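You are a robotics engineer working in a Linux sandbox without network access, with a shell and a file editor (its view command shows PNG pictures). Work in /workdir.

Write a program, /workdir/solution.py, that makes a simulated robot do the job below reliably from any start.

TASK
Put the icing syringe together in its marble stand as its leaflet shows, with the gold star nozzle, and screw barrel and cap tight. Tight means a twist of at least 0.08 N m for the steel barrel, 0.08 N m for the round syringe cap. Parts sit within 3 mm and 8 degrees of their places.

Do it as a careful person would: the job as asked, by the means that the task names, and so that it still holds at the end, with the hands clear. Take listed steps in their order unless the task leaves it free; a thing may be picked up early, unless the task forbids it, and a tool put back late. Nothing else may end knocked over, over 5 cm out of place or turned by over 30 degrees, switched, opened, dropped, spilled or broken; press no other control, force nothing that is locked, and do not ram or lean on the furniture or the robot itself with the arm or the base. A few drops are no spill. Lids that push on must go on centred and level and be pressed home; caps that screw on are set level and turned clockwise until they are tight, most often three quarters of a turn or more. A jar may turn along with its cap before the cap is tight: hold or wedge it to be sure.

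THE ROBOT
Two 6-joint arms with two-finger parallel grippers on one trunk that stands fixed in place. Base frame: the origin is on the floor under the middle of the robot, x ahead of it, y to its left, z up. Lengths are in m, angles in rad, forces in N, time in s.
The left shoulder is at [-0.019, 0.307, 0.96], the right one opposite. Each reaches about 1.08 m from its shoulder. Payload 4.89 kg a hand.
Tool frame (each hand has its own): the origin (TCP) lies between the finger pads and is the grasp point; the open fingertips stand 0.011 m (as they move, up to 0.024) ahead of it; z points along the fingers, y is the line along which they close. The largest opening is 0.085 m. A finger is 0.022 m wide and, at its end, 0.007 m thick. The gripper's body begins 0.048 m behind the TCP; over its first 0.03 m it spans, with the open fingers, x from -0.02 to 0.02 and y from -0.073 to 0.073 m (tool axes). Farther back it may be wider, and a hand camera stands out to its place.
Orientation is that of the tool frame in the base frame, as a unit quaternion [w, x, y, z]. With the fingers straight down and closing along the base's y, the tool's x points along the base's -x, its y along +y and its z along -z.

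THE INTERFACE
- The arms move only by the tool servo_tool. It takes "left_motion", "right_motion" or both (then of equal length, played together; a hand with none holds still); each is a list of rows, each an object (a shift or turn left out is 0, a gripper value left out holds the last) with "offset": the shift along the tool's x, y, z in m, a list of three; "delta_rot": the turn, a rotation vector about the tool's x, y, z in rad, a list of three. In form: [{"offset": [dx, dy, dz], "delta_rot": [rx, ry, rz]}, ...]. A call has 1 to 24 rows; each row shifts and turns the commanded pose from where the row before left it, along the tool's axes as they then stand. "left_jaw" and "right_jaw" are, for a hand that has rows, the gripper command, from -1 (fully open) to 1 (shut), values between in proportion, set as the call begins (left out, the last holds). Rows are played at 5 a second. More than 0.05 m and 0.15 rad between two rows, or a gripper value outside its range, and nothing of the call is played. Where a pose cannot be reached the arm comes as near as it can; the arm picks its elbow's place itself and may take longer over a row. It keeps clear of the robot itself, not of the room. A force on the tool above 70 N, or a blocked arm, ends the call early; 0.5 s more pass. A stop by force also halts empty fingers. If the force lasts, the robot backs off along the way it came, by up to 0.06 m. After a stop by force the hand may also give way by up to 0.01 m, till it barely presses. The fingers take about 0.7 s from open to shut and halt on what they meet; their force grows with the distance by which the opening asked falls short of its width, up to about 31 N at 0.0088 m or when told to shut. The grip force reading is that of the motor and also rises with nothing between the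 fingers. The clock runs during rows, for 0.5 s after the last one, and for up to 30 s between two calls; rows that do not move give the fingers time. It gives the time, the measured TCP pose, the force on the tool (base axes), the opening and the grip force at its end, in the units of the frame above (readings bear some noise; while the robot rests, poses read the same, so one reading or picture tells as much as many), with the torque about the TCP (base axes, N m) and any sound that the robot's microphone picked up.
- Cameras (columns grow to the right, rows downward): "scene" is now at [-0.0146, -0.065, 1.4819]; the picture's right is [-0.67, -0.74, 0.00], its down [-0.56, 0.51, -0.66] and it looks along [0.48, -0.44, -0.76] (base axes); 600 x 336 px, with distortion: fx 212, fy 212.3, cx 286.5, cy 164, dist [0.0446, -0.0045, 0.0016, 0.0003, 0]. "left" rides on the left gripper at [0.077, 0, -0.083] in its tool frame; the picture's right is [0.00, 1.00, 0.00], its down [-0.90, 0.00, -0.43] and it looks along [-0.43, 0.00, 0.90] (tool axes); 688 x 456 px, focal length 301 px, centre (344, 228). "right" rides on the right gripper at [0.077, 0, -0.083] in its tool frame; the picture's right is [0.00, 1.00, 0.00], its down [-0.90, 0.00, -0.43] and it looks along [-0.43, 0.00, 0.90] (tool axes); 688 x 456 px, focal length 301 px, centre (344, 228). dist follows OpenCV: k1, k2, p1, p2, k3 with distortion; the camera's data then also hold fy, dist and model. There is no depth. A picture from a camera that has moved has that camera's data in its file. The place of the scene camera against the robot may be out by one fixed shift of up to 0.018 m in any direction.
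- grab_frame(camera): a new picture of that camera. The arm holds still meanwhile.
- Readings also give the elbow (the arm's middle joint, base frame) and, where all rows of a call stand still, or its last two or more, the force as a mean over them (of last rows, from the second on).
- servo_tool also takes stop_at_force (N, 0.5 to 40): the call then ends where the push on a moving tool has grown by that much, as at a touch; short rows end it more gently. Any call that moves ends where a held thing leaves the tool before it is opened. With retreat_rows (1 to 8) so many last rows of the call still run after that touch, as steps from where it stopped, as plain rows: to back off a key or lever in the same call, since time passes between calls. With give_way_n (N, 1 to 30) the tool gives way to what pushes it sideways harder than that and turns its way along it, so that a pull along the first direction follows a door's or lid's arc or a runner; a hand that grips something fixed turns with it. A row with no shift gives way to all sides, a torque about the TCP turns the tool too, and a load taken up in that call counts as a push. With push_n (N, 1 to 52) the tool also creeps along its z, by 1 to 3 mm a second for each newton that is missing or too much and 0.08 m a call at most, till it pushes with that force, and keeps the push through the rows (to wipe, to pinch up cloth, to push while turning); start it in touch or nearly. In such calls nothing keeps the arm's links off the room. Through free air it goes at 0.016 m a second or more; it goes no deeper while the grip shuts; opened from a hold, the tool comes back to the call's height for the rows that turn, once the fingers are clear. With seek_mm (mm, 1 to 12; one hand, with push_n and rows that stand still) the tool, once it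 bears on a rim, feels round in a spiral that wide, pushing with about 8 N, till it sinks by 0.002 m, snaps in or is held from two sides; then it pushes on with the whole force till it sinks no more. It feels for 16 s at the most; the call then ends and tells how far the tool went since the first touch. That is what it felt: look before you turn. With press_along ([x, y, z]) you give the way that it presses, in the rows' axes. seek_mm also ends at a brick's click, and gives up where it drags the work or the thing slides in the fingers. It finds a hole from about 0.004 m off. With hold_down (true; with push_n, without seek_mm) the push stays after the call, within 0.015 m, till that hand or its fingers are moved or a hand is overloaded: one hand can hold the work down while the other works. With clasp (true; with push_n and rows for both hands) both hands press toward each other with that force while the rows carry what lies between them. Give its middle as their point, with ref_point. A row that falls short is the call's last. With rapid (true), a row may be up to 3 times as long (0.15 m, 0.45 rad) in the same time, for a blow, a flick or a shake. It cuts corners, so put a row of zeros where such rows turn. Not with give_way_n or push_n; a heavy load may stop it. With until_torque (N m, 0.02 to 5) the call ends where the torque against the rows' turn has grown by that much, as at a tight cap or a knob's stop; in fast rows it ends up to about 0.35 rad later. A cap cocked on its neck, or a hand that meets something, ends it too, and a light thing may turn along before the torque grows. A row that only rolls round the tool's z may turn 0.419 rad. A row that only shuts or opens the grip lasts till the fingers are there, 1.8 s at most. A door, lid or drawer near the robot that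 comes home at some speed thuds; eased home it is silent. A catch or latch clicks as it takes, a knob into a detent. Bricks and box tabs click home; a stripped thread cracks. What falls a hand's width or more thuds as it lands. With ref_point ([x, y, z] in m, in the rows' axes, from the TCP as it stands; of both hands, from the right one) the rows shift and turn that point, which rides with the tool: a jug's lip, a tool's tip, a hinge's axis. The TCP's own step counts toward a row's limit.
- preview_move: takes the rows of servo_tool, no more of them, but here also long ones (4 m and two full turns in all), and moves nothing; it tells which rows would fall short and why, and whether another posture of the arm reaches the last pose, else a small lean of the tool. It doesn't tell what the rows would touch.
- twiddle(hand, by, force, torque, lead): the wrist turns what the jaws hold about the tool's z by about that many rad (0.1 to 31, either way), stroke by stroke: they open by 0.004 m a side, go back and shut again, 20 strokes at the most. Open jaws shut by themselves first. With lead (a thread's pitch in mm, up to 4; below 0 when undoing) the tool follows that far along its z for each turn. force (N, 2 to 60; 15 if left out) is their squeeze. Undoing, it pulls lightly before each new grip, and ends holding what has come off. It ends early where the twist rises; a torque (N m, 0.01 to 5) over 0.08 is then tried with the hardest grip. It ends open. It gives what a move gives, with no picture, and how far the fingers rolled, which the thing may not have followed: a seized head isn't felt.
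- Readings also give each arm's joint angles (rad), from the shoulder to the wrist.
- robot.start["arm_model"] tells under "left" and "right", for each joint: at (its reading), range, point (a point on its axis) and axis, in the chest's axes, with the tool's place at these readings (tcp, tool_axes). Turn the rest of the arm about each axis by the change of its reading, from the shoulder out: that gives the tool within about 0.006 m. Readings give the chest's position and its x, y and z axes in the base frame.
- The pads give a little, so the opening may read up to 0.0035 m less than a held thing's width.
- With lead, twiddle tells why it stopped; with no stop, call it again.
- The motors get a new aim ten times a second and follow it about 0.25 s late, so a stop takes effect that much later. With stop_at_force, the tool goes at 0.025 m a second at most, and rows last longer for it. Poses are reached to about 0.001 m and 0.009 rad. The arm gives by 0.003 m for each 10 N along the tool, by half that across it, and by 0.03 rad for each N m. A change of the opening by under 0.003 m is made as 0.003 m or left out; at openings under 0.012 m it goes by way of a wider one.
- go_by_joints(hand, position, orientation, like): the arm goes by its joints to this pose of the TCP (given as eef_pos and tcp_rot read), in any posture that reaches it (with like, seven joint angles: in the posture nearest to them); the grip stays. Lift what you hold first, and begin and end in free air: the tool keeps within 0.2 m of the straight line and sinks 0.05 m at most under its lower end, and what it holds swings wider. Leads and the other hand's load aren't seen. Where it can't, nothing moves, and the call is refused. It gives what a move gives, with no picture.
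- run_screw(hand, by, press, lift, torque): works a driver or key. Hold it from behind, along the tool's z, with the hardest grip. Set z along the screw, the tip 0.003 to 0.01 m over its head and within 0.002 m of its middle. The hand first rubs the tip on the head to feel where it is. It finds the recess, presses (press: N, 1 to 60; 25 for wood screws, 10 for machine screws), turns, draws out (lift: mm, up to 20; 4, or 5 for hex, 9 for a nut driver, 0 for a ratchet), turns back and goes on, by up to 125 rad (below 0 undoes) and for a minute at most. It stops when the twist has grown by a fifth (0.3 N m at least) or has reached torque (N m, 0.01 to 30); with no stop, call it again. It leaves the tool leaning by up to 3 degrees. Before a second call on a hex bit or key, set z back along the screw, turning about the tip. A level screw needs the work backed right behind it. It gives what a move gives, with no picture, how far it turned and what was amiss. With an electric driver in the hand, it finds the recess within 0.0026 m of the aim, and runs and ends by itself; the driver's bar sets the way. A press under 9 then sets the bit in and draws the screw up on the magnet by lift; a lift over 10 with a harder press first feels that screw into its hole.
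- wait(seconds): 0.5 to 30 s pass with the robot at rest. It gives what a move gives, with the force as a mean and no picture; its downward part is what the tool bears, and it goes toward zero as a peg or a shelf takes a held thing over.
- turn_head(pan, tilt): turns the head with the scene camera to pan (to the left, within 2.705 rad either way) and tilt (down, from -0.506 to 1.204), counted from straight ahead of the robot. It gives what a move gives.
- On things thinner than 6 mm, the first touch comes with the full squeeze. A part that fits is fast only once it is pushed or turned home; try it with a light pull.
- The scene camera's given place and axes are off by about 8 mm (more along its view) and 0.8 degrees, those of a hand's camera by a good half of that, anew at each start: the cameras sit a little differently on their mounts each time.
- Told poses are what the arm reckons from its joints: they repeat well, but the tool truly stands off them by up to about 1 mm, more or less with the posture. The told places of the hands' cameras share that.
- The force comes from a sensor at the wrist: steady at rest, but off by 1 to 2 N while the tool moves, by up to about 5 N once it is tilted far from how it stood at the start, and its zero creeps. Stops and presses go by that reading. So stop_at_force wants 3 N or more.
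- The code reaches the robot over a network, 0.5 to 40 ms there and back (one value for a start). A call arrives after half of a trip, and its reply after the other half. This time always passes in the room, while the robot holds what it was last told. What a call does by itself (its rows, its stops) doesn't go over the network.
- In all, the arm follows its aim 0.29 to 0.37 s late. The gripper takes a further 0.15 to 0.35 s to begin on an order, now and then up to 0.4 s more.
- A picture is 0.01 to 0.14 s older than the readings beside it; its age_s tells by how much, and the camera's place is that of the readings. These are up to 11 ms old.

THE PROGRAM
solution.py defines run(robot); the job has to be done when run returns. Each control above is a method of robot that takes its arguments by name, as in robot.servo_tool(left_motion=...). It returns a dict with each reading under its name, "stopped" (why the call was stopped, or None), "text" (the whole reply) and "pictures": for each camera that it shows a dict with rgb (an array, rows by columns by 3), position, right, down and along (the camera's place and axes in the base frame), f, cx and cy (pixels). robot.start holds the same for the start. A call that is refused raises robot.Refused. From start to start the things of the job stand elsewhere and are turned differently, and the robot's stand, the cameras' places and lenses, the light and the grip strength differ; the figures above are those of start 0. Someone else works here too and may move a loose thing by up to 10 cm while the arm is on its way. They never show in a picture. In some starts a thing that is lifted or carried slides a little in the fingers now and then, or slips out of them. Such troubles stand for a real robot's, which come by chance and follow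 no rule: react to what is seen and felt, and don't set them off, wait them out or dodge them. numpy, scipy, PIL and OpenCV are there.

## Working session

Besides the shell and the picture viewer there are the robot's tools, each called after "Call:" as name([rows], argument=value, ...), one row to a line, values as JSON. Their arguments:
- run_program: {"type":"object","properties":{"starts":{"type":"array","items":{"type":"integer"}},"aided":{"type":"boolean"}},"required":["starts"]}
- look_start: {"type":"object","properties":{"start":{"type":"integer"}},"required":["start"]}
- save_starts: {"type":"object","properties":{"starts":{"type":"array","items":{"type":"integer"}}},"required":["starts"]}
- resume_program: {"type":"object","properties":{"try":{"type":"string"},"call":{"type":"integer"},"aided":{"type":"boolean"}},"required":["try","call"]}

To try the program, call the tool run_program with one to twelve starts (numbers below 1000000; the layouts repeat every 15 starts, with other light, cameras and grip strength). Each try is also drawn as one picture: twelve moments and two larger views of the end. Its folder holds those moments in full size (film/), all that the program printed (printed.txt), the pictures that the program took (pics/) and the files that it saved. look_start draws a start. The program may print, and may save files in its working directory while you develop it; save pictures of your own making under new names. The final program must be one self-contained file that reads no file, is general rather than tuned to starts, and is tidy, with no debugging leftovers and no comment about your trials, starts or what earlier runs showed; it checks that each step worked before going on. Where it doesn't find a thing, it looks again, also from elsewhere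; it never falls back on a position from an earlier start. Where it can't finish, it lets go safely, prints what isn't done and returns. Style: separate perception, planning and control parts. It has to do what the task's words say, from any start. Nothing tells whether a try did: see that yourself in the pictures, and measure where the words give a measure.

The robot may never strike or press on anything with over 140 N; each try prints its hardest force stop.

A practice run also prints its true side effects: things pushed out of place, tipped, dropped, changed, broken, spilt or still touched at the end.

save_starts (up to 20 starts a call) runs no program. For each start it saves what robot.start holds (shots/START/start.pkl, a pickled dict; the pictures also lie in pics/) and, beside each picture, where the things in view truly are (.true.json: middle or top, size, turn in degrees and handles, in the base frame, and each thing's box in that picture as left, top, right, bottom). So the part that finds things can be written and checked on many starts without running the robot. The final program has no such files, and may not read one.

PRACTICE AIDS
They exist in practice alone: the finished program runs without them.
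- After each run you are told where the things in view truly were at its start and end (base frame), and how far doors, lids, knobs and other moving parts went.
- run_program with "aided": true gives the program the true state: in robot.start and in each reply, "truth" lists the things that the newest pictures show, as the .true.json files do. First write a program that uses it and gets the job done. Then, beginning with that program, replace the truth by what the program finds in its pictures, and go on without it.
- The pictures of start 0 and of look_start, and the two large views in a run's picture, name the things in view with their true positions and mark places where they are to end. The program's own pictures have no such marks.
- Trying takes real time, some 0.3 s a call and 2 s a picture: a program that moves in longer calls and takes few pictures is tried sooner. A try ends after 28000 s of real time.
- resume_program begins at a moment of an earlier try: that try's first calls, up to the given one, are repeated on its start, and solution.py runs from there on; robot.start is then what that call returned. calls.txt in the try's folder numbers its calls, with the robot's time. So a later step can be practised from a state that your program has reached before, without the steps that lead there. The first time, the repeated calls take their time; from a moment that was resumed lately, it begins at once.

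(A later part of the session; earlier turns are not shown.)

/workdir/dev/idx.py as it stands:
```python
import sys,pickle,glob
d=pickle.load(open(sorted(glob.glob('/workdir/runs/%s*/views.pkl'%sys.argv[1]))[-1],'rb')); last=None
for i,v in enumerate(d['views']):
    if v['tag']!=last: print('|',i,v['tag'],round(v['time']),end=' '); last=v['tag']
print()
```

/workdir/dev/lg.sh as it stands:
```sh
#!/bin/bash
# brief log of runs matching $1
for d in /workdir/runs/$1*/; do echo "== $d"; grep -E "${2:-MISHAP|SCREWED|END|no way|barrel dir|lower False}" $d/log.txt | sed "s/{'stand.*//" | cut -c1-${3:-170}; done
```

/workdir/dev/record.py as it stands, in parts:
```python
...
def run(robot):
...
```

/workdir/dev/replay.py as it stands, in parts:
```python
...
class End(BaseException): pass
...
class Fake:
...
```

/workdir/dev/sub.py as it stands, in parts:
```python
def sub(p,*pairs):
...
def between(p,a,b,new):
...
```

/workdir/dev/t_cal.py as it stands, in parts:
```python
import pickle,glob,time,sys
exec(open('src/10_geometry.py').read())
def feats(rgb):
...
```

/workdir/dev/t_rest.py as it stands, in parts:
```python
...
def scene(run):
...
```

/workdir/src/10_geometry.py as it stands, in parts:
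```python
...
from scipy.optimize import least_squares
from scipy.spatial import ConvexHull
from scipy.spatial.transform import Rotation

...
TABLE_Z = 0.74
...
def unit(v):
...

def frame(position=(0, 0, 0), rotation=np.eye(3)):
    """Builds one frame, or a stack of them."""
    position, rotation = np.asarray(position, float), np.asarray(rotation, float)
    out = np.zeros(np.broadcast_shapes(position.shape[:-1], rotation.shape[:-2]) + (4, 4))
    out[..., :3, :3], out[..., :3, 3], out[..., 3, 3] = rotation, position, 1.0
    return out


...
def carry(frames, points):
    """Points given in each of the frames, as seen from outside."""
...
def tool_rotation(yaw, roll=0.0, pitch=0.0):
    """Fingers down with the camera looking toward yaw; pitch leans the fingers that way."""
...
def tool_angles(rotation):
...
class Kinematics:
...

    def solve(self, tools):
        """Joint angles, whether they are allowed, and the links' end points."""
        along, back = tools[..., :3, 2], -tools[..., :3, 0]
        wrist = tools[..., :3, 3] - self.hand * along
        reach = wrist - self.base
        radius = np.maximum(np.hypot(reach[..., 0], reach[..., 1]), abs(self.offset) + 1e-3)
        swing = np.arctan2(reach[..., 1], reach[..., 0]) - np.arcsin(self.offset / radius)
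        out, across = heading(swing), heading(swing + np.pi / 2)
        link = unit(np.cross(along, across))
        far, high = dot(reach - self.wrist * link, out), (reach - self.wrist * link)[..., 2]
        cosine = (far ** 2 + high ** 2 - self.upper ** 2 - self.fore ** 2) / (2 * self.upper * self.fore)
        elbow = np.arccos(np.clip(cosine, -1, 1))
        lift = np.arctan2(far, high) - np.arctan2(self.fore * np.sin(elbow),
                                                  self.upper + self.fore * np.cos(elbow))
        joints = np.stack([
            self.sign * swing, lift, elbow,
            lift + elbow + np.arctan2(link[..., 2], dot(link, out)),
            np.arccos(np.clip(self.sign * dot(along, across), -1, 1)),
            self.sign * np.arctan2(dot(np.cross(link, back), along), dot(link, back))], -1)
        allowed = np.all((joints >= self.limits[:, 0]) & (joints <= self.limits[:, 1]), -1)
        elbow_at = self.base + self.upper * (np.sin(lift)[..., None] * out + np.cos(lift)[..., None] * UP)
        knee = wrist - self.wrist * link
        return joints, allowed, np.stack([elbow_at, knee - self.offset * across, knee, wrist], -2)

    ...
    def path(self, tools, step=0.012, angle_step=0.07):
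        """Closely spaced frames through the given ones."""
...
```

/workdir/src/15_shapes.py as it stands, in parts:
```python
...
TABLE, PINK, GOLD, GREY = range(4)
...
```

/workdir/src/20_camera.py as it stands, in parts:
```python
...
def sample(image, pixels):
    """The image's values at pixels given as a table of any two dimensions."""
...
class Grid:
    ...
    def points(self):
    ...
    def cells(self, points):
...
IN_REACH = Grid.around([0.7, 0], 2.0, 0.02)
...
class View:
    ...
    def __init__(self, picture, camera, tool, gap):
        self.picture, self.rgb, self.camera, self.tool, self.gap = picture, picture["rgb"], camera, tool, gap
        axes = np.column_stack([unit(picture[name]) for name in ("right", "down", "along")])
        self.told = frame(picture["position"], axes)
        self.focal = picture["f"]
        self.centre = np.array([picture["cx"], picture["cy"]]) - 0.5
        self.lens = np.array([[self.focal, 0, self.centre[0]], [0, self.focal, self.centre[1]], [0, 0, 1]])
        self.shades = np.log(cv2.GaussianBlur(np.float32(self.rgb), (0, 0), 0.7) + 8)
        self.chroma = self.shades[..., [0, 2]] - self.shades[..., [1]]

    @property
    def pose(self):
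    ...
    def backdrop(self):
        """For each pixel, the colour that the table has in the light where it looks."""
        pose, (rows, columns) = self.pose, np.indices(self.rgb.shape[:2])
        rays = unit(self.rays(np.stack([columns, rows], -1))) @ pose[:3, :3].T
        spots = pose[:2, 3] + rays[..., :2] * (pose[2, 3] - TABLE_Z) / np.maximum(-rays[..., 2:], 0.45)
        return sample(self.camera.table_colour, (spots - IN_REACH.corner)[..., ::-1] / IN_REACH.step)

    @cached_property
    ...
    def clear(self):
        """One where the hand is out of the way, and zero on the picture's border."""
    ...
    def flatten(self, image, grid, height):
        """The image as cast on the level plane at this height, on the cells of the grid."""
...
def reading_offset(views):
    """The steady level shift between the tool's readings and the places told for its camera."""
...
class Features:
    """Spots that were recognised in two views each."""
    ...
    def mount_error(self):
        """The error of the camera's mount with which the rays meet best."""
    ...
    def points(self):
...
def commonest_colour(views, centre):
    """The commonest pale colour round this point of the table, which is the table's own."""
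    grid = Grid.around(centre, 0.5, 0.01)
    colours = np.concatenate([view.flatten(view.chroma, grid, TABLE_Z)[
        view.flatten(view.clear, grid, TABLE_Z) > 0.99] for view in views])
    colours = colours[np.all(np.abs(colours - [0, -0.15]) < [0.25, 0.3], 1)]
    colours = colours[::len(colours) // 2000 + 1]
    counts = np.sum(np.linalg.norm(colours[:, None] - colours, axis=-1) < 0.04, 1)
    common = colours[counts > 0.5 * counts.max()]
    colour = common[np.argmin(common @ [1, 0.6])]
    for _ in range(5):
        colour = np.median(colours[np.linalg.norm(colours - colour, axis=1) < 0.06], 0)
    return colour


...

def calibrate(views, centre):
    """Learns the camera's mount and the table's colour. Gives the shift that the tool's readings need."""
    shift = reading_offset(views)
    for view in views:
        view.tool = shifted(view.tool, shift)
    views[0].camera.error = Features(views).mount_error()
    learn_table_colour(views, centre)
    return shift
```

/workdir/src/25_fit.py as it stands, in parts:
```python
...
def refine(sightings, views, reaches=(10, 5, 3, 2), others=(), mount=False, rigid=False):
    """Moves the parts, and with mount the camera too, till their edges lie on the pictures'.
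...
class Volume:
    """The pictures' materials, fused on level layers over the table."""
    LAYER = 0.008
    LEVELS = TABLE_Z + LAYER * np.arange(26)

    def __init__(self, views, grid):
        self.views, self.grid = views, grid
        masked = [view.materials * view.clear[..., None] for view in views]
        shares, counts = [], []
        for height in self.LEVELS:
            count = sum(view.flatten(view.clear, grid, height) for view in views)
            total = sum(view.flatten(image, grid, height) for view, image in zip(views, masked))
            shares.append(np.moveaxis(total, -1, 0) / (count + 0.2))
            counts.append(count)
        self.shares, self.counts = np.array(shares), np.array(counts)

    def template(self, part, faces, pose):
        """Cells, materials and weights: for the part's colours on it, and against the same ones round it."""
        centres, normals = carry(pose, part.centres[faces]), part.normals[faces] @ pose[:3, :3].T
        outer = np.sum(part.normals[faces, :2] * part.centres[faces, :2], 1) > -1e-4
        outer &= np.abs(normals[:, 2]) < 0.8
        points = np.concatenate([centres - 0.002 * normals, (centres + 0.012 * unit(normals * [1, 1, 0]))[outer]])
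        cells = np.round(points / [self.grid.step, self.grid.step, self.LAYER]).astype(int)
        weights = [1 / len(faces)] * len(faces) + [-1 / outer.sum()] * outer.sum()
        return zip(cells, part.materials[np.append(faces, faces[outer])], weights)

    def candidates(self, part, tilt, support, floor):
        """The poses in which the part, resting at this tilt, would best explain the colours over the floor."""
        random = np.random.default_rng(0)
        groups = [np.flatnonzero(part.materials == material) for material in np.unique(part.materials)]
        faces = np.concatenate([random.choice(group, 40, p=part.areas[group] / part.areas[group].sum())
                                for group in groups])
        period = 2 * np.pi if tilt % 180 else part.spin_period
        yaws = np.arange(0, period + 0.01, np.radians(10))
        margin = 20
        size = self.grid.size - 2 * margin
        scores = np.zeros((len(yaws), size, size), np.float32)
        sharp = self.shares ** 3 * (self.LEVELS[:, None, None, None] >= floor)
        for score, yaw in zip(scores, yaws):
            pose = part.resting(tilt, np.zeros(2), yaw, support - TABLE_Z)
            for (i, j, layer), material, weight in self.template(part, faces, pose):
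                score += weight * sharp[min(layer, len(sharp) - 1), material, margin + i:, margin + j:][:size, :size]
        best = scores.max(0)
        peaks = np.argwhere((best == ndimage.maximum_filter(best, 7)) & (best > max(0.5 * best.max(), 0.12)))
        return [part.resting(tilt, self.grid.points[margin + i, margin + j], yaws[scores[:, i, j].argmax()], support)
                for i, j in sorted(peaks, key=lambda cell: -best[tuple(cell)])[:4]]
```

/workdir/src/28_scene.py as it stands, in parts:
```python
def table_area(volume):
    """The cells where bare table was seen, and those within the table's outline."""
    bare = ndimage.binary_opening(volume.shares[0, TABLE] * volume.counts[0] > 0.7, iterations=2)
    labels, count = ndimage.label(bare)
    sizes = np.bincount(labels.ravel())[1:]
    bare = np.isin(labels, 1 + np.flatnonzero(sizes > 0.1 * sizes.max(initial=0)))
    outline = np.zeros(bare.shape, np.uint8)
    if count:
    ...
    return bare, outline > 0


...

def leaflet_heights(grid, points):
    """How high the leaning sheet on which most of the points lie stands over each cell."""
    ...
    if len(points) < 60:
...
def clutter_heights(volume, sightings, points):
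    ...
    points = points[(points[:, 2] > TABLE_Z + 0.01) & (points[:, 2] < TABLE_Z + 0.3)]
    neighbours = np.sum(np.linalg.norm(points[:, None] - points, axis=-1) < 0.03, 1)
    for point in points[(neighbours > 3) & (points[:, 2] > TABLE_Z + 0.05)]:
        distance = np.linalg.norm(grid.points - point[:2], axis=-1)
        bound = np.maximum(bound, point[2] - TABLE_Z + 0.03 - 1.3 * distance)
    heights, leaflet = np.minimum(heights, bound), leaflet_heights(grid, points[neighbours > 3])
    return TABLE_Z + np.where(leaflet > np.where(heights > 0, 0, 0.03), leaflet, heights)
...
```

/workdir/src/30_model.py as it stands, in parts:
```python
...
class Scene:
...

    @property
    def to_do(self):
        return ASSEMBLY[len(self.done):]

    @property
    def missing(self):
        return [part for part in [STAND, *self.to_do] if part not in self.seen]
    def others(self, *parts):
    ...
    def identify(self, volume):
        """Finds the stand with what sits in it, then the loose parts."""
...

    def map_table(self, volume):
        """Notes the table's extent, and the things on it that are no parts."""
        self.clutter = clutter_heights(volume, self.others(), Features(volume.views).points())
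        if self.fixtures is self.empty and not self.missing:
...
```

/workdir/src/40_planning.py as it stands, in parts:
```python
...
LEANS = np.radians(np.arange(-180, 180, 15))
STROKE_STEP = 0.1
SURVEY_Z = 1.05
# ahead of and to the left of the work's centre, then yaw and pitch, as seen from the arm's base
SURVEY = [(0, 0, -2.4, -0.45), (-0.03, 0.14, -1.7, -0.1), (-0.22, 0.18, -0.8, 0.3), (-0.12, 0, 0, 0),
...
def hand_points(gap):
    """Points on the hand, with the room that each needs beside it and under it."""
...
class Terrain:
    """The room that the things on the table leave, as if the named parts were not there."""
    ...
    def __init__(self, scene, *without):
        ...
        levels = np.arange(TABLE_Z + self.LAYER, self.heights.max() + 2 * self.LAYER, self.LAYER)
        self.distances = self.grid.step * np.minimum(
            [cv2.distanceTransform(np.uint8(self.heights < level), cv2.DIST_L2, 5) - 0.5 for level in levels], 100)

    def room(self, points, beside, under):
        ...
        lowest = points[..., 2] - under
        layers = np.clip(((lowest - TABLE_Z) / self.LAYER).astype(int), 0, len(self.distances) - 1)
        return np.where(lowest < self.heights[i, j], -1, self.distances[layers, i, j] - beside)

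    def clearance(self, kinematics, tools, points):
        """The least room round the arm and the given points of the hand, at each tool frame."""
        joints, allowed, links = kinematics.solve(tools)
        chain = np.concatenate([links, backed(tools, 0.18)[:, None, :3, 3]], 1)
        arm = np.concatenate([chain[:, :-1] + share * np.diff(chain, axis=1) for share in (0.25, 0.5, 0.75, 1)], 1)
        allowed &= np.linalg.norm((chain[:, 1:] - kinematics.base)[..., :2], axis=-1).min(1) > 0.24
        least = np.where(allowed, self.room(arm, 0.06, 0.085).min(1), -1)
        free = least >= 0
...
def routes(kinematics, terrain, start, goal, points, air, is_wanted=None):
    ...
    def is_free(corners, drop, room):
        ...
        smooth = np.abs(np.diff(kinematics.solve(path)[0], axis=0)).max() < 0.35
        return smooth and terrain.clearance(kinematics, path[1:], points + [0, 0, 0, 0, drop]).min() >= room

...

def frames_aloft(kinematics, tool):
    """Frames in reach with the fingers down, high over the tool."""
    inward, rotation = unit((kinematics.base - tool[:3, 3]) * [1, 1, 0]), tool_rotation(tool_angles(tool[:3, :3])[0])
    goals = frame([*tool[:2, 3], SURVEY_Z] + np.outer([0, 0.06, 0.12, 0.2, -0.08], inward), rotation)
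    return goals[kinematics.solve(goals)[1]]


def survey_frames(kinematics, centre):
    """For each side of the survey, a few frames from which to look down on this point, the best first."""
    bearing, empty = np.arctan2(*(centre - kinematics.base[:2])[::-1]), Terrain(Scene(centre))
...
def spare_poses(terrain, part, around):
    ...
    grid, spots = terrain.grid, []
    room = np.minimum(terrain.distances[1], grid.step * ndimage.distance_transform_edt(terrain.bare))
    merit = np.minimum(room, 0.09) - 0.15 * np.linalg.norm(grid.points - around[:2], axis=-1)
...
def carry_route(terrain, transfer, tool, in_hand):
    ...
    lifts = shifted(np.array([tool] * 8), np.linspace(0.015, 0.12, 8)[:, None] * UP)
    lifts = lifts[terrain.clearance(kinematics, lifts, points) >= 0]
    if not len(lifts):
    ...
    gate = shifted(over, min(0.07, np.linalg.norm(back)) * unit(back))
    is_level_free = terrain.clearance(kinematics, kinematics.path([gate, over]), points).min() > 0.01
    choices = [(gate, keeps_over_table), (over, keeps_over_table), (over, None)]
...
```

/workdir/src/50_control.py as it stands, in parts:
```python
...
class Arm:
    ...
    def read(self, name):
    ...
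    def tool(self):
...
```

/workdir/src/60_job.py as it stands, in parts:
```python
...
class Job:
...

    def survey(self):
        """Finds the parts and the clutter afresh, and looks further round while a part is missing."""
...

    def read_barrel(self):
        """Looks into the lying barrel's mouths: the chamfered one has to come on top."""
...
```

```bash
cd /workdir; dev/lg.sh 034_start118 "centre|TRANSFER|MISHAP|gleam|no way|PREVIEW|barrel dir" | cut -c1-170 | uniq -c | head -20; python3 dev/idx.py 034_start118; cat > /tmp/c.py <<'E'
exec(open('/workdir/dev/replay.py').read().split("if __name__")[0])
np.set_printoptions(precision=3,suppress=True,linewidth=200)
_t=Job.travel
def tr(s,g,gap):
    r=_t(s,g,gap)
    if not r:
        a=s.arm; T=Terrain(s.scene); pts=np.concatenate([hand_points(gap), hand_points(round(a.gap, 2))])
        print('tool',a.tool[:3,3],np.degrees(tool_angles(a.tool[:3,:3])),'goal',g[:3,3],np.degrees(tool_angles(g[:3,:3])),'clear',T.clearance(a.kinematics,np.array([a.tool,g]),pts))
        j,ok,_=a.kinematics.solve(np.array([a.tool,g])); print(j,ok,a.kinematics.limits.T,a.read('joint angles'))
        pickle.dump(dict(tool=a.tool,goal=g,gap=gap,agap=a.gap,kin=vars(a.kinematics),scene={k:v for k,v in vars(s.scene).items() if k not in('seen','done','grid')},corner=s.scene.grid.corner,seen={p.name:q.pose for p,q in s.scene.seen.items()}),open('/tmp/noway.pkl','wb'))
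        im=cv2.applyColorMap(np.uint8(np.clip((T.heights-TABLE_Z)/.3*255,0,255)),cv2.COLORMAP_JET)
        for t,c in ((a.tool,(255,255,255)),(g,(0,0,0))):
            for p in T.grid.cells(carry(t,pts[:,:3])): im[p[0],p[1]]=c
        cv2.imwrite('/tmp/m.png',cv2.resize(im[::-1,::-1],None,fx=1.7,fy=1.7,interpolation=0)); raise End()
    return r
Job.travel=tr
try: run(Fake('034_start118'))
except End as e: print('END',e)
E
python3 /tmp/c.py
```

```text
      1 == /workdir/runs/034_start118/
      1    9.0 centre [644.8, -93.3] right
      1   63.2 TRANSFER collar right g0 final [28.6, -0.0, -0.0] [-18.7, -0.0, -0.0]
      1   94.6 TRANSFER star nozzle right g0 final [3.6, -0.0, -0.0] [-3.2, -0.0, -0.0]
      1  125.7 gleam end 1 0.77
      1  133.2 gleam end 0 0.02
      1  133.2 barrel dir 1.00
     81  133.2 no way
      1  133.2 TRANSFER barrel left g0 final [13.5, 0.0, 30.0] [176.9, 0.0, -60.0]
      3  133.2 no way
      1  242.4 gleam end 1 0.03
      1  250.2 gleam end 0 0.61
      1  250.2 barrel dir 1.00
      1  260.7 TRANSFER barrel left g0 final [-166.6, -0.0, -30.0] [-3.1, -0.0, 60.0]
      1  312.3 MISHAP in screw barrel there is no room to turn the barrel TRUE [0.862, -0.163, 0.837] 0
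      1  320.4 PREVIEW survey  (row 9: joint 3 at its end (1 is at the shoulder); short by 0.008 m and 0.227 rad; another
      1  320.4 PREVIEW survey  (row 10: joint 3 at its end (1 is at the shoulder); short by 0.004 m and 0.122 rad; anothe
      1  320.4 PREVIEW survey  (row 12: joint 3 at its end (1 is at the shoulder); short by 0.003 m and 0.122 rad; anothe
      1  345.5 MISHAP in screw barrel there is no room to turn the barrel TRUE [0.862, -0.163, 0.837] 0
      1  360.3 PREVIEW survey  (row 3: joint 3 at its end (1 is at the shoulder); short by 0.003 m and 0.279 rad; another
| 0 find_work  9 | 1 survey  14 | 11 pick collar 63 | 14 transfer collar 75 | 15 inspect collar 86 | 17 pick star nozzle 95 | 20 transfer star nozzle 106 | 21 inspect star nozzle 118 | 23 read_barrel  126 | 25 survey  181 | 34 read_barrel  242 | 36 pick barrel 261 | 39 transfer barrel 278 | 40 inspect barrel 297 | 42 survey  330 
tool [ 0.786 -0.115  0.845] [-179.641    0.048   21.789] goal [ 0.683 -0.135  0.83 ] [13.535  0.    30.   ] clear [-1.     0.078]
[[ 0.204  1.102  0.587  1.315  1.498 -2.957]
 [ 0.231  0.599  1.933  3.055  1.568 -0.005]] [False  True] [[-2.867 -1.558  0.335 -1.052  0.35  -2.954]
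 [ 2.867  1.855  2.692  4.665  2.792  2.954]] [ 0.204  1.107  0.     0.579  1.311  1.497 -2.958]
END 
```

View /tmp/m.png

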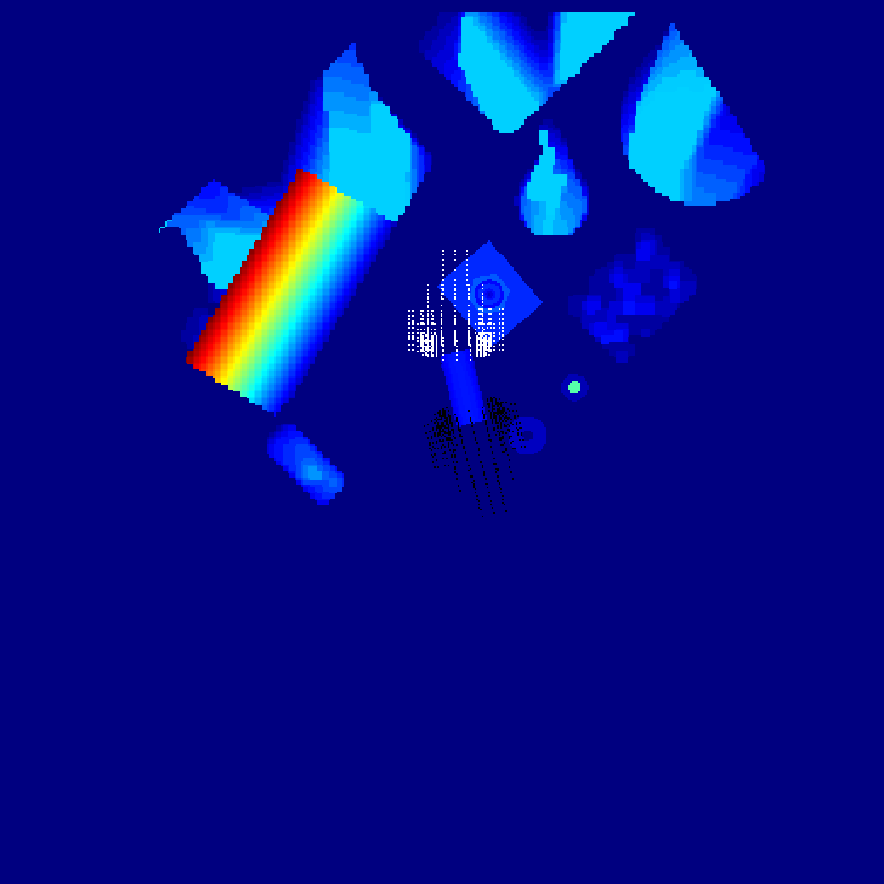

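```bash
cd /workdir; grep -n "\.shares\|\.counts\|\.chroma\|\.distances\|Features(\|map_table\|calibrate(\|\.solve(" src/*.py | grep -v linalg | cut -c1-150
python3 - <<'E'
exec(open('dev/sub.py').read())
sub('src/10_geometry.py',
 ("from scipy.spatial import ConvexHull\n","from scipy.spatial import ConvexHull, KDTree\n"),
 ('''    def solve(self, tools):
        """Joint angles, whether they are allowed, and the links' end points."""''','''    def solve(self, tools, slack=0.0):
        """Joint angles, whether they keep within slack of their limits, and the links' end points."""'''),
 ("np.all((joints >= self.limits[:, 0]) & (joints <= self.limits[:, 1]), -1)","np.all((joints >= self.limits[:, 0] - slack) & (joints <= self.limits[:, 1] + slack), -1)"),
 ('''def frame(position''','''def neighbour_counts(points, radius):
    return KDTree(points).query_ball_point(points, radius, return_length=True)


def frame(position'''))
sub('src/20_camera.py',
 ('''        self.chroma = self.shades[..., [0, 2]] - self.shades[..., [1]]

''','''
    @property
    def chroma(self):
        return self.shades[..., [0, 2]] - self.shades[..., [1]]

'''),
 ('''        pose, (rows, columns) = self.pose, np.indices(self.rgb.shape[:2])
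        rays = unit(self.rays(np.stack([columns, rows], -1))) @ pose[:3, :3].T
''','''        pose, size = self.pose, self.rgb.shape[1::-1]
        rays = unit(self.rays(np.dstack(np.meshgrid(*(np.arange(3.5, end, 8) for end in size))))) @ pose[:3, :3].T
'''),
 ("        return sample(self.camera.table_colour, (spots - IN_REACH.corner)[..., ::-1] / IN_REACH.step)\n","        return cv2.resize(sample(self.camera.table_colour, (spots - IN_REACH.corner)[..., ::-1] / IN_REACH.step), size)\n"),
 ("np.sum(np.linalg.norm(colours[:, None] - colours, axis=-1) < 0.04, 1)","neighbour_counts(colours, 0.04)"),
 ('''def calibrate(views, centre):
    """Learns the camera's mount and the table's colour. Gives the shift that the tool's readings need."""
    shift = reading_offset(views)
''','''def calibrate(features, centre):
    """Learns the camera's mount and the table's colour. Gives the shift that the tool's readings need."""
    views, shift = features.views, reading_offset(features.views)
'''),
 ("Features(views).mount_error()","features.mount_error()"))
between('src/25_fit.py','''    """The pictures' materials, fused''',"    def template",'''    """The pictures' materials, fused on level layers over the table.

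    shares tells how much of the pictures show each material at a place, and table_votes how many
    show the table's top on each cell.
    """
    LAYER = 0.008
    LEVELS = TABLE_Z + LAYER * np.arange(26)

    def __init__(self, views, grid):
        self.views, self.grid = views, grid
        self.shares = np.zeros((4, len(self.LEVELS), grid.size, grid.size), np.float32)
        counts = np.zeros_like(self.shares[0])
        for view in views:
            masked = view.materials * view.clear[..., None]
            for layer, height in enumerate(self.LEVELS):
                self.shares[:, layer] += np.moveaxis(view.flatten(masked, grid, height), -1, 0)
                counts[layer] += view.flatten(view.clear, grid, height)
        self.shares /= counts + 0.2
        self.table_votes = self.shares[TABLE, 0] * counts[0]

''')
sub('src/25_fit.py',
 ('''        random = np.random.default_rng(0)
        groups = [np.flatnonzero(part.materials == material) for material in np.unique(part.materials)]
''','''        random, materials = np.random.default_rng(0), np.unique(part.materials)
        groups = [np.flatnonzero(part.materials == material) for material in materials]
'''),
 ("        sharp = self.shares ** 3 * (self.LEVELS[:, None, None, None] >= floor)\n","        sharp = {material: self.shares[material] ** 3 * (self.LEVELS[:, None, None] >= floor) for material in materials}\n"),
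 ("                score += weight * sharp[min(layer, len(sharp) - 1), material, margin + i:, margin + j:][:size, :size]\n",
  "                shares = sharp[material][min(layer, len(self.LEVELS) - 1)]\n                score += weight * shares[margin + i:, margin + j:][:size, :size]\n"))
sub('src/28_scene.py',("volume.shares[0, TABLE] * volume.counts[0] > 0.7","volume.table_votes > 0.7"),
 ('''    neighbours = np.sum(np.linalg.norm(points[:, None] - points, axis=-1) < 0.03, 1)
    for point in points[(neighbours > 3) & (points[:, 2] > TABLE_Z + 0.05)]:''','''    points = points[neighbour_counts(points, 0.03) > 3]
    for point in points[points[:, 2] > TABLE_Z + 0.05]:'''),("leaflet_heights(grid, points[neighbours > 3])","leaflet_heights(grid, points)"))
sub('src/30_model.py',("def map_table(self, volume):","def map_table(self, volume, features):"),("Features(volume.views).points()","features.points()"))
sub('src/40_planning.py',
 ("STROKE_STEP = 0.1\n","STROKE_STEP = 0.1\nSLACK = 0.04  # Paths get this much more joint range than goals, as the arm may stop a little past a goal.\n"),
 ('''        self.distances = self.grid.step * np.minimum(
            [cv2.distanceTransform(np.uint8(self.heights < level), cv2.DIST_L2, 5) - 0.5 for level in levels], 100)
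''','''        self.millimetres = np.zeros((len(levels), *self.heights.shape), np.uint8)
        for layer, level in enumerate(levels):
            cells = cv2.distanceTransform(np.uint8(self.heights < level), cv2.DIST_L2, 5) - 0.5
            self.millimetres[layer] = np.clip(np.round(1000 * self.grid.step * cells), 0, 255)
'''),
 ("0, len(self.distances) - 1)","0, len(self.millimetres) - 1)"),
 ("self.distances[layers, i, j] - beside","self.millimetres[layers, i, j] / 1000 - beside"),
 ("def clearance(self, kinematics, tools, points):","def clearance(self, kinematics, tools, points, slack=0.0):"),
 ("links = kinematics.solve(tools)\n","links = kinematics.solve(tools, slack)\n"),
 (".min(1) > 0.24\n",".min(1) > 0.24 - slack / 4\n"),
 ("points + [0, 0, 0, 0, drop]).min()","points + [0, 0, 0, 0, drop], SLACK).min()"),
 ("terrain.distances[1]","terrain.millimetres[1] / 1000"),
 ("terrain.clearance(kinematics, lifts, points) >= 0","terrain.clearance(kinematics, lifts, points, SLACK) >= 0"),
 ("kinematics.path([gate, over]), points).min()","kinematics.path([gate, over]), points, SLACK).min()"))
between('src/40_planning.py',"def frames_aloft","def survey_frames",'''def frames_aloft(kinematics, tool):
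    """Frames in reach with the fingers down, high over the tool: at its own yaw, or with the wrist unwound."""
    outward = unit((tool[:3, 3] - kinematics.base) * [1, 1, 0])
    yaws = np.array([[tool_angles(tool[:3, :3])[0]], [np.arctan2(outward[1], outward[0])]])
    goals = frame([*tool[:2, 3], SURVEY_Z] - np.outer([0, 0.06, 0.12, 0.2, -0.08], outward), tool_rotation(yaws))
    return goals[kinematics.solve(goals)[1]]


''')
between('src/60_job.py',"    def survey(self)","    def read_barrel",'''    def map_scene(self, views):
        """Finds the parts and the clutter in these pictures."""
        arm, scene, features = self.arm, self.scene, Features(views)
        if arm.camera.table_colour is None:
            arm.offset = calibrate(features, scene.centre)
        volume = Volume(views, scene.grid)
        scene.identify(volume)
        if not arm.calibrated:
            refine(scene.others(), views, (3, 2, 2), mount=True)
        scene.map_table(volume, features)

    def survey(self):
        pass

''')
E
git status 2>/dev/null | head -1
```

```text
src/10_geometry.py:158:        joints = self.solve(tool)[0]
src/20_camera.py:73:        self.chroma = self.shades[..., [0, 2]] - self.shades[..., [1]]
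src/20_camera.py:93:        red, blue = np.moveaxis(self.chroma - self.backdrop(), -1, 0)
src/20_camera.py:212:    colours = np.concatenate([view.flatten(view.chroma, grid, TABLE_Z)[
src/20_camera.py:230:    red, blue = np.moveaxis([view.flatten(view.chroma, IN_REACH, TABLE_Z) - colour for view in views], -1, 0)
src/20_camera.py:239:def calibrate(views, centre):
src/20_camera.py:244:    views[0].camera.error = Features(views).mount_error()
src/25_fit.py:206:        self.shares, self.counts = np.array(shares), np.array(counts)
src/25_fit.py:229:        sharp = self.shares ** 3 * (self.LEVELS[:, None, None, None] >= floor)
src/28_scene.py:5:    bare = ndimage.binary_opening(volume.shares[0, TABLE] * volume.counts[0] > 0.7, iterations=2)
src/30_model.py:99:    def map_table(self, volume):
src/30_model.py:101:        self.clutter = clutter_heights(volume, self.others(), Features(volume.views).points())
src/40_planning.py:49:        self.distances = self.grid.step * np.minimum(
src/40_planning.py:56:        layers = np.clip(((lowest - TABLE_Z) / self.LAYER).astype(int), 0, len(self.distances) - 1)
src/40_planning.py:57:        return np.where(lowest < self.heights[i, j], -1, self.distances[layers, i, j] - beside)
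src/40_planning.py:61:        joints, allowed, links = kinematics.solve(tools)
src/40_planning.py:75:        smooth = np.abs(np.diff(kinematics.solve(path)[0], axis=0)).max() < 0.35
src/40_planning.py:101:    return goals[kinematics.solve(goals)[1]]
src/40_planning.py:116:    joints = kinematics.solve(tools)[0]
src/40_planning.py:212:    room = np.minimum(terrain.distances[1], grid.step * ndimage.distance_transform_edt(terrain.bare))
src/40_planning.py:290:    bearing = kinematics.sign * kinematics.solve(frame(place, FINGERS_DOWN))[0][0]
src/60_job.py:98:            arm.offset = arm.offset + calibrate(views, scene.centre)
src/60_job.py:108:        scene.map_table(volume)
```

```bash
cd /workdir && cat src/60_job.py
```

```text
# ======================================================================================
# THE JOB: what is done in which order, and what is done when a step goes wrong
# ======================================================================================

VIEWING_GAP = 0.07
UNREADABLE = (ValueError, LookupError, TypeError, cv2.error)  # what pictures with nothing to go by give rise to


class Job:
    def __init__(self, robot):
        self.arms = [Arm(robot, side) for side in ("right", "left")]
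        self.arm = self.scene = self.load = self.way_back = None
        self.barrel_read = False

    # ---- getting about ----

    def travel(self, goal, gap):
        """Takes the empty hand to the frame by a free way. Tells whether there was one."""
        arm = self.arm
        points = np.concatenate([hand_points(gap), hand_points(round(arm.gap, 2))])
        for corners in itertools.islice(routes(arm.kinematics, Terrain(self.scene), arm.tool, goal, points, 0.04), 4):
            if arm.can_follow(corners):
                arm.move(*corners, gap=gap)
                return True
        return False

    def rise(self):
        """Takes the hand up to where nothing on the table reaches."""
        arm = self.arm
        if arm.tool[2, 3] < SURVEY_Z - 0.01:
            goals = frames_aloft(arm.kinematics, arm.tool)
            if self.scene is None or not any(self.travel(goal, round(arm.gap, 2)) for goal in goals):
                arm.move(shifted(arm.tool, 0.05 * UP), *goals[:1])

    def use(self, arm):
        """Parks the other arm at its side, and works with this one from here on."""
        if arm is not self.arm:
            self.arm = next(other for other in self.arms if other is not arm)
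            self.rise()
            side = self.arm.kinematics.side
            self.arm.move(frame([0.36, 0.62 * side, 1.12], tool_rotation(0.5 * side)), gap=FULL_GAP)
            self.arm = arm
            self.rise()

    # ---- looking ----

    def view_from(self, goals):
        """A picture from the first of the frames that the hand can get to, or None."""
        return self.arm.look() if any(self.travel(goal, VIEWING_GAP) for goal in goals[:6]) else None

    def close_views(self, target, elevation, distances, count=2):
        """Pictures of a point from sides well apart."""
        arm, views = self.arm, []
        goals = viewpoints(arm, Terrain(self.scene), VIEWING_GAP, target, all_round(elevation, 30), distances)
        while len(views) < count and (view := self.view_from(goals)):
            views.append(view)
            sides = unit(((goals @ arm.mount)[:, :3, 3] - target) * [1, 1, 0])
            goals = goals[sides @ unit((view.pose[:3, 3] - target) * [1, 1, 0]) < np.cos(3.4 / count)]
        return views or [arm.look()]

    def survey_views(self, centre):
        """Pictures of the table round this point, from high up and from all sides."""
        arm, views = self.arm, []
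        self.rise()
        for goals in survey_frames(arm.kinematics, centre):
            goal = next((goal for goal in goals if arm.can_follow([goal])), None)
            if goal is not None:
                arm.move(goal, gap=FULL_GAP)
                views.append(arm.look())
        if len(views) < 3:
            raise Mishap("the table could not be seen from enough sides")
        return views

    def find_work(self):
        """Looks about from high up till the parts show, and chooses the arm that is nearer to them."""
        for yaw, arm in itertools.product((0, 0.6, -0.6), self.arms):
            self.use(arm)
            side = arm.kinematics.side
            arm.move(frame([0.5, 0.25 * side, 1.15], tool_rotation(yaw, 0, 0.15)), gap=FULL_GAP)
            view = arm.look()
            for spot in ([0.68, 0.05 * side], [0.58, 0.5 * side]):
                centre = work_centre(view, spot)
                if centre is not None:
                    reaches = [np.linalg.norm(centre - other.kinematics.base[:2]) + 0.1 * (other is not arm)
                               for other in self.arms]
                    self.use(self.arms[np.argmin(reaches)])
                    self.scene = Scene(centre)
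                    return
        raise Mishap("the parts are nowhere in sight")

    def map_scene(self, views):
        """Finds the parts and the clutter in these pictures."""
        arm, scene, features = self.arm, self.scene, Features(views)
        if arm.camera.table_colour is None:
            arm.offset = calibrate(features, scene.centre)
        volume = Volume(views, scene.grid)
        scene.identify(volume)
        if not arm.calibrated:
            refine(scene.others(), views, (3, 2, 2), mount=True)
        scene.map_table(volume, features)

    def survey(self):
        pass

    def read_barrel(self):
        """Looks into the lying barrel's mouths: the chamfered one has to come on top."""
        scene, evidence = self.scene, 0.0
        for end in (1, 0):
            mouth, outward = barrel_mouth(scene.seen[BARREL].pose, end)
            directions = all_round(0.9, 15)
            directions = directions[np.argsort(-directions @ outward)]
            view = self.view_from(viewpoints(self.arm, Terrain(scene), VIEWING_GAP, mouth + 0.012 * outward,
                                             directions[directions @ outward > 0.45], [0.17, 0.2, 0.24]))
            gleam = view and rim_gleam(scene.track(BARREL, [view], 0.006).pose, end, view)
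            if gleam is not None:
                evidence += (2 * end - 1) * (gleam - CHAMFER_GLEAM)
        self.settle_barrel(reverse=evidence < 0)

    def settle_barrel(self, reverse):
        """Notes which of the barrel's ends is its top."""
        if reverse:
            self.scene.seen[BARREL].pose = self.scene.seen[BARREL].pose @ END_OVER_END
        self.barrel_read = True

    def inspect(self, part):
        """Checks from two sides that the part sits in its place."""
        top = self.scene.seat(part)[:3, 3] + part.length * UP
        self.scene.check_seated(part, self.close_views(top, 1.1, [0.17, 0.2, 0.24, 0.3]))

    # ---- handling parts ----

    def reach_for(self, part, goal):
        if self.arm.feel(goal):
            raise Mishap(f"the fingers touched something beside the {part.name}")

    def begin_transfer(self, part):
        """Chooses how to carry the part, and brings the open hand before it. None if there is no way."""
        scene, terrain = self.scene, Terrain(self.scene, part)
        for arms in ([self.arm], self.arms):
            for transfer in transfers(arms, scene, terrain, part):
                way = carry_route(terrain, transfer, transfer.take, invert(transfer.take) @ scene.seen[part].pose)
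                if way and (transfer.arm is not self.arm or (
                        self.travel(backed(transfer.take, APPROACH), transfer.grip.opening)
                        and self.arm.can_follow([transfer.take, *way, transfer.leave]))):
                    return transfer
        return None

    def shove(self, part):
        """Pushes a part that can't be gripped where it is out into the open, or changes arms for that."""
        for arm in sorted(self.arms, key=lambda arm: arm is not self.arm):
            for start, end in shoves(arm, self.scene, part)[:12]:
                if arm is not self.arm:
                    self.use(arm)
                    return
                if self.travel(backed(start, APPROACH), 0.0) and arm.can_follow([start, end]):
                    self.reach_for(part, start)
                    arm.feel(end, 6.0)
                    clear = shifted(arm.tool, 0.004 * unit(start[:3, 3] - end[:3, 3]))
                    arm.move(clear, backed(clear, APPROACH))
                    return
        raise Mishap(f"there is no way to take the {part.name}")

    def pick(self, transfer):
        """Takes the part, after a look from before it and another from between the fingers."""
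        arm, scene, part, grip = self.arm, self.scene, transfer.part, transfer.grip
        planned = invert(transfer.take) @ scene.seen[part].pose
        goal = scene.track(part, [arm.look()], 0.006).pose @ invert(planned)
        if difference(backed(goal, APPROACH), arm.tool)[0] > 0.002:
            arm.move(backed(goal, APPROACH))
        self.reach_for(part, goal)
        sighting = scene.track(part, [arm.look()], 0.003)
        arm.grip(part, grip.width)
        self.load = Load(sighting, grip, planned, arm.look())
        self.way_back = Transfer(arm, part, grip, arm.tool, arm.tool, sighting.pose)

    def deliver(self, transfer):
        """Carries the held part to the transfer's target, sets it down there and lets go."""
        arm, scene, load, part = self.arm, self.scene, self.load, transfer.part
        way = carry_route(Terrain(scene, part), transfer, arm.tool, load.in_hand)
        if not way:
            raise Mishap(f"there is no way to carry the {part.name}")
        arm.move(*way)
        for attempt in range(5):
            view = arm.look()
            slide = load.follow(view, trusting=attempt > 0)
            if transfer.final:
                scene.track_assembly([view], 0.005, [Sighting(part, view.tool @ load.in_hand)])
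                transfer.target = scene.seat(part)
            arm.move(transfer.hover(load.in_hand))
            if self.lower(transfer, may_seek=attempt > 0 and slide < 0.002):
                scene.seen[part] = Sighting(part, transfer.aim(load.in_hand) @ load.in_hand)
                self.let_go(transfer.grip)
                return
            arm.move(transfer.hover(load.in_hand))
        raise Mishap(f"the {part.name} does not go in")

    def lower(self, transfer, may_seek):
        """Lowers the held part till it bears or may be left to slide in. Tells whether it got so far."""
        arm, part, goal = self.arm, transfer.part, transfer.aim(self.load.in_hand)
        if transfer.final and part.fall:  # The fingers stay just above the rim, so that they can open.
            goal[2, 3], beyond = max(goal[2, 3], transfer.leave[2, 3]), 0.0
        else:
            beyond = 0.008 + part.thread
        leeway = 0.008
        if transfer.final:
            leeway = max(0.004, (self.scene.top(RECEIVER[part]) - (goal @ self.load.in_hand)[2, 3]) / 2)
        touched = arm.feel(shifted(goal, -beyond * UP), 4.0)
        if touched and transfer.final and may_seek and arm.tool[2, 3] - goal[2, 3] > leeway:
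            arm.seek()
            touched = arm.feel(shifted(arm.tool, (goal[2, 3] - beyond - arm.tool[2, 3]) * UP), 4.0)
        if arm.tool[2, 3] - goal[2, 3] > leeway or (beyond and not touched):
            return False
        if touched and not beyond:
            arm.move(shifted(arm.tool, 0.002 * UP))
        return True

    def let_go(self, grip):
        self.load = None
        self.arm.set_gap(grip.opening)
        self.arm.move(backed(self.arm.tool, APPROACH))

    def transfer(self, part):
        """Takes the part to its seat, or to a place from where it can be taken better."""
        transfer = self.begin_transfer(part)
        if transfer is None:
            self.shove(part)
        elif transfer.arm is not self.arm:
            self.use(transfer.arm)
        else:
            self.pick(transfer)
            self.deliver(transfer)
            if transfer.final:
                self.inspect(part)
            if not transfer.topples:
                return
        self.survey()

    def screw(self, part):
        """Turns the part clockwise, stroke by stroke. Tells whether it got tight, and how far it was turned."""
        arm, grip, tools = self.arm, part.turning_grip, stroke_range(self.arm.kinematics, self.scene, part)
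        while len(tools) > 10 and not (self.travel(backed(tools[0], APPROACH), grip.opening)
                                       and arm.can_follow(tools[::5])):
            tools = tools[3:-3]
        if len(tools) <= 10:
            raise Mishap(f"there is no room to turn the {part.name}")
        middle = self.scene.track(part, [arm.look()], 0.005).middle
        self.reach_for(part, frame([*middle[:2], tools[0][2, 3]], tools[0][:3, :3]))
        tight, turned, start = False, 0.0, arm.roll
        for stroke in range(int(np.ceil(MOST_TURNING / (STROKE_STEP * len(tools))))):
            if stroke:
                arm.set_gap(grip.opening)
                arm.move(frame(arm.tool[:3, 3], tools[0][:3, :3]))
            arm.grip(part, grip.width)
            tight = arm.stroke(STROKE_STEP * (len(tools) - 1), engage=not stroke)
            turned += abs(arm.roll - start)
            if tight:
                break
        self.let_go(grip)
        return tight, turned

    # ---- the order of work ----

    def advance(self, part):
        """Does what the part needs next."""
        scene = self.scene
        if part not in scene.seen:
            self.survey()
        if scene.seen[part].spread is LOOSE:
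            scene.track_askew(part, self.close_views(scene.seen[part].middle, 1.0, [0.17, 0.2, 0.24, 0.3], 3))
        if not scene.is_seated(part):
            if part is BARREL and not self.barrel_read and np.sin(scene.seen[part].tilt) > 0.7:
                self.read_barrel()
            self.transfer(part)
            return
        if part.thread:
            tight, turned = self.screw(part)
            self.inspect(part)
            if not tight and part is BARREL:  # Only its lower end takes the collar's thread.
                self.settle_barrel(reverse=True)
                return
            sunk = scene.seat(part)[2, 3] - scene.seen[part].pose[2, 3]
            if not tight or (turned < 2 * np.pi and sunk < part.thread - 0.003):
                raise Mishap(f"the {part.name} has not gone down its thread")
        scene.add_to_assembly(part)

    def back_off(self):
        """Puts back what the hand holds and draws the hand back."""
        arm = self.arm
        if arm.holding and self.load:
            try:
                self.deliver(self.way_back)
            except Mishap:
                if arm.holding:
                    arm.feel(shifted(arm.tool, -0.2 * UP), 4.0)
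        self.load = None
        arm.set_gap(min(arm.gap + 0.012, FULL_GAP))
        if arm.tool[2, 3] < SURVEY_Z - APPROACH:
            arm.feel(backed(arm.tool, 0.05))
        self.rise()

    def work(self):
        """Goes on till the syringe is whole, and looks afresh after each mishap."""
        mishaps, lost = [], True
        for _ in range(40):
            try:
                if lost:
                    if self.scene is None:
                        self.find_work()
                    else:
                        self.back_off()
                    self.survey()
                    lost = False
                if not self.scene.to_do:
                    return
                self.advance(self.scene.to_do[0])
            except (Mishap, *UNREADABLE) as mishap:
                mishaps, lost = [*mishaps, str(mishap)], True
                if len(mishaps) > 14 or mishaps.count(str(mishap)) > 5:
                    raise Stuck(mishap) from mishap
                print(f"Looking again: {mishap}.")

    def leave(self):
        """Lets go of what is unfinished, and takes the hand clear."""
        if self.scene and self.scene.to_do:
            self.back_off()
        self.rise()


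def run(robot):
    job = Job(robot)
    try:
        job.work()
    except Stuck as reason:
        print(f"Giving up: {reason}.")
    try:
        job.leave()
    except (Mishap, *UNREADABLE) as mishap:
        print(f"The hand could not be drawn back: {mishap}.")
    left = [part.name for part in (job.scene.to_do if job.scene else ASSEMBLY)]
    print("Not done: " + ", ".join(left) + "." if left else "The syringe is assembled; barrel and cap are tight.")
```

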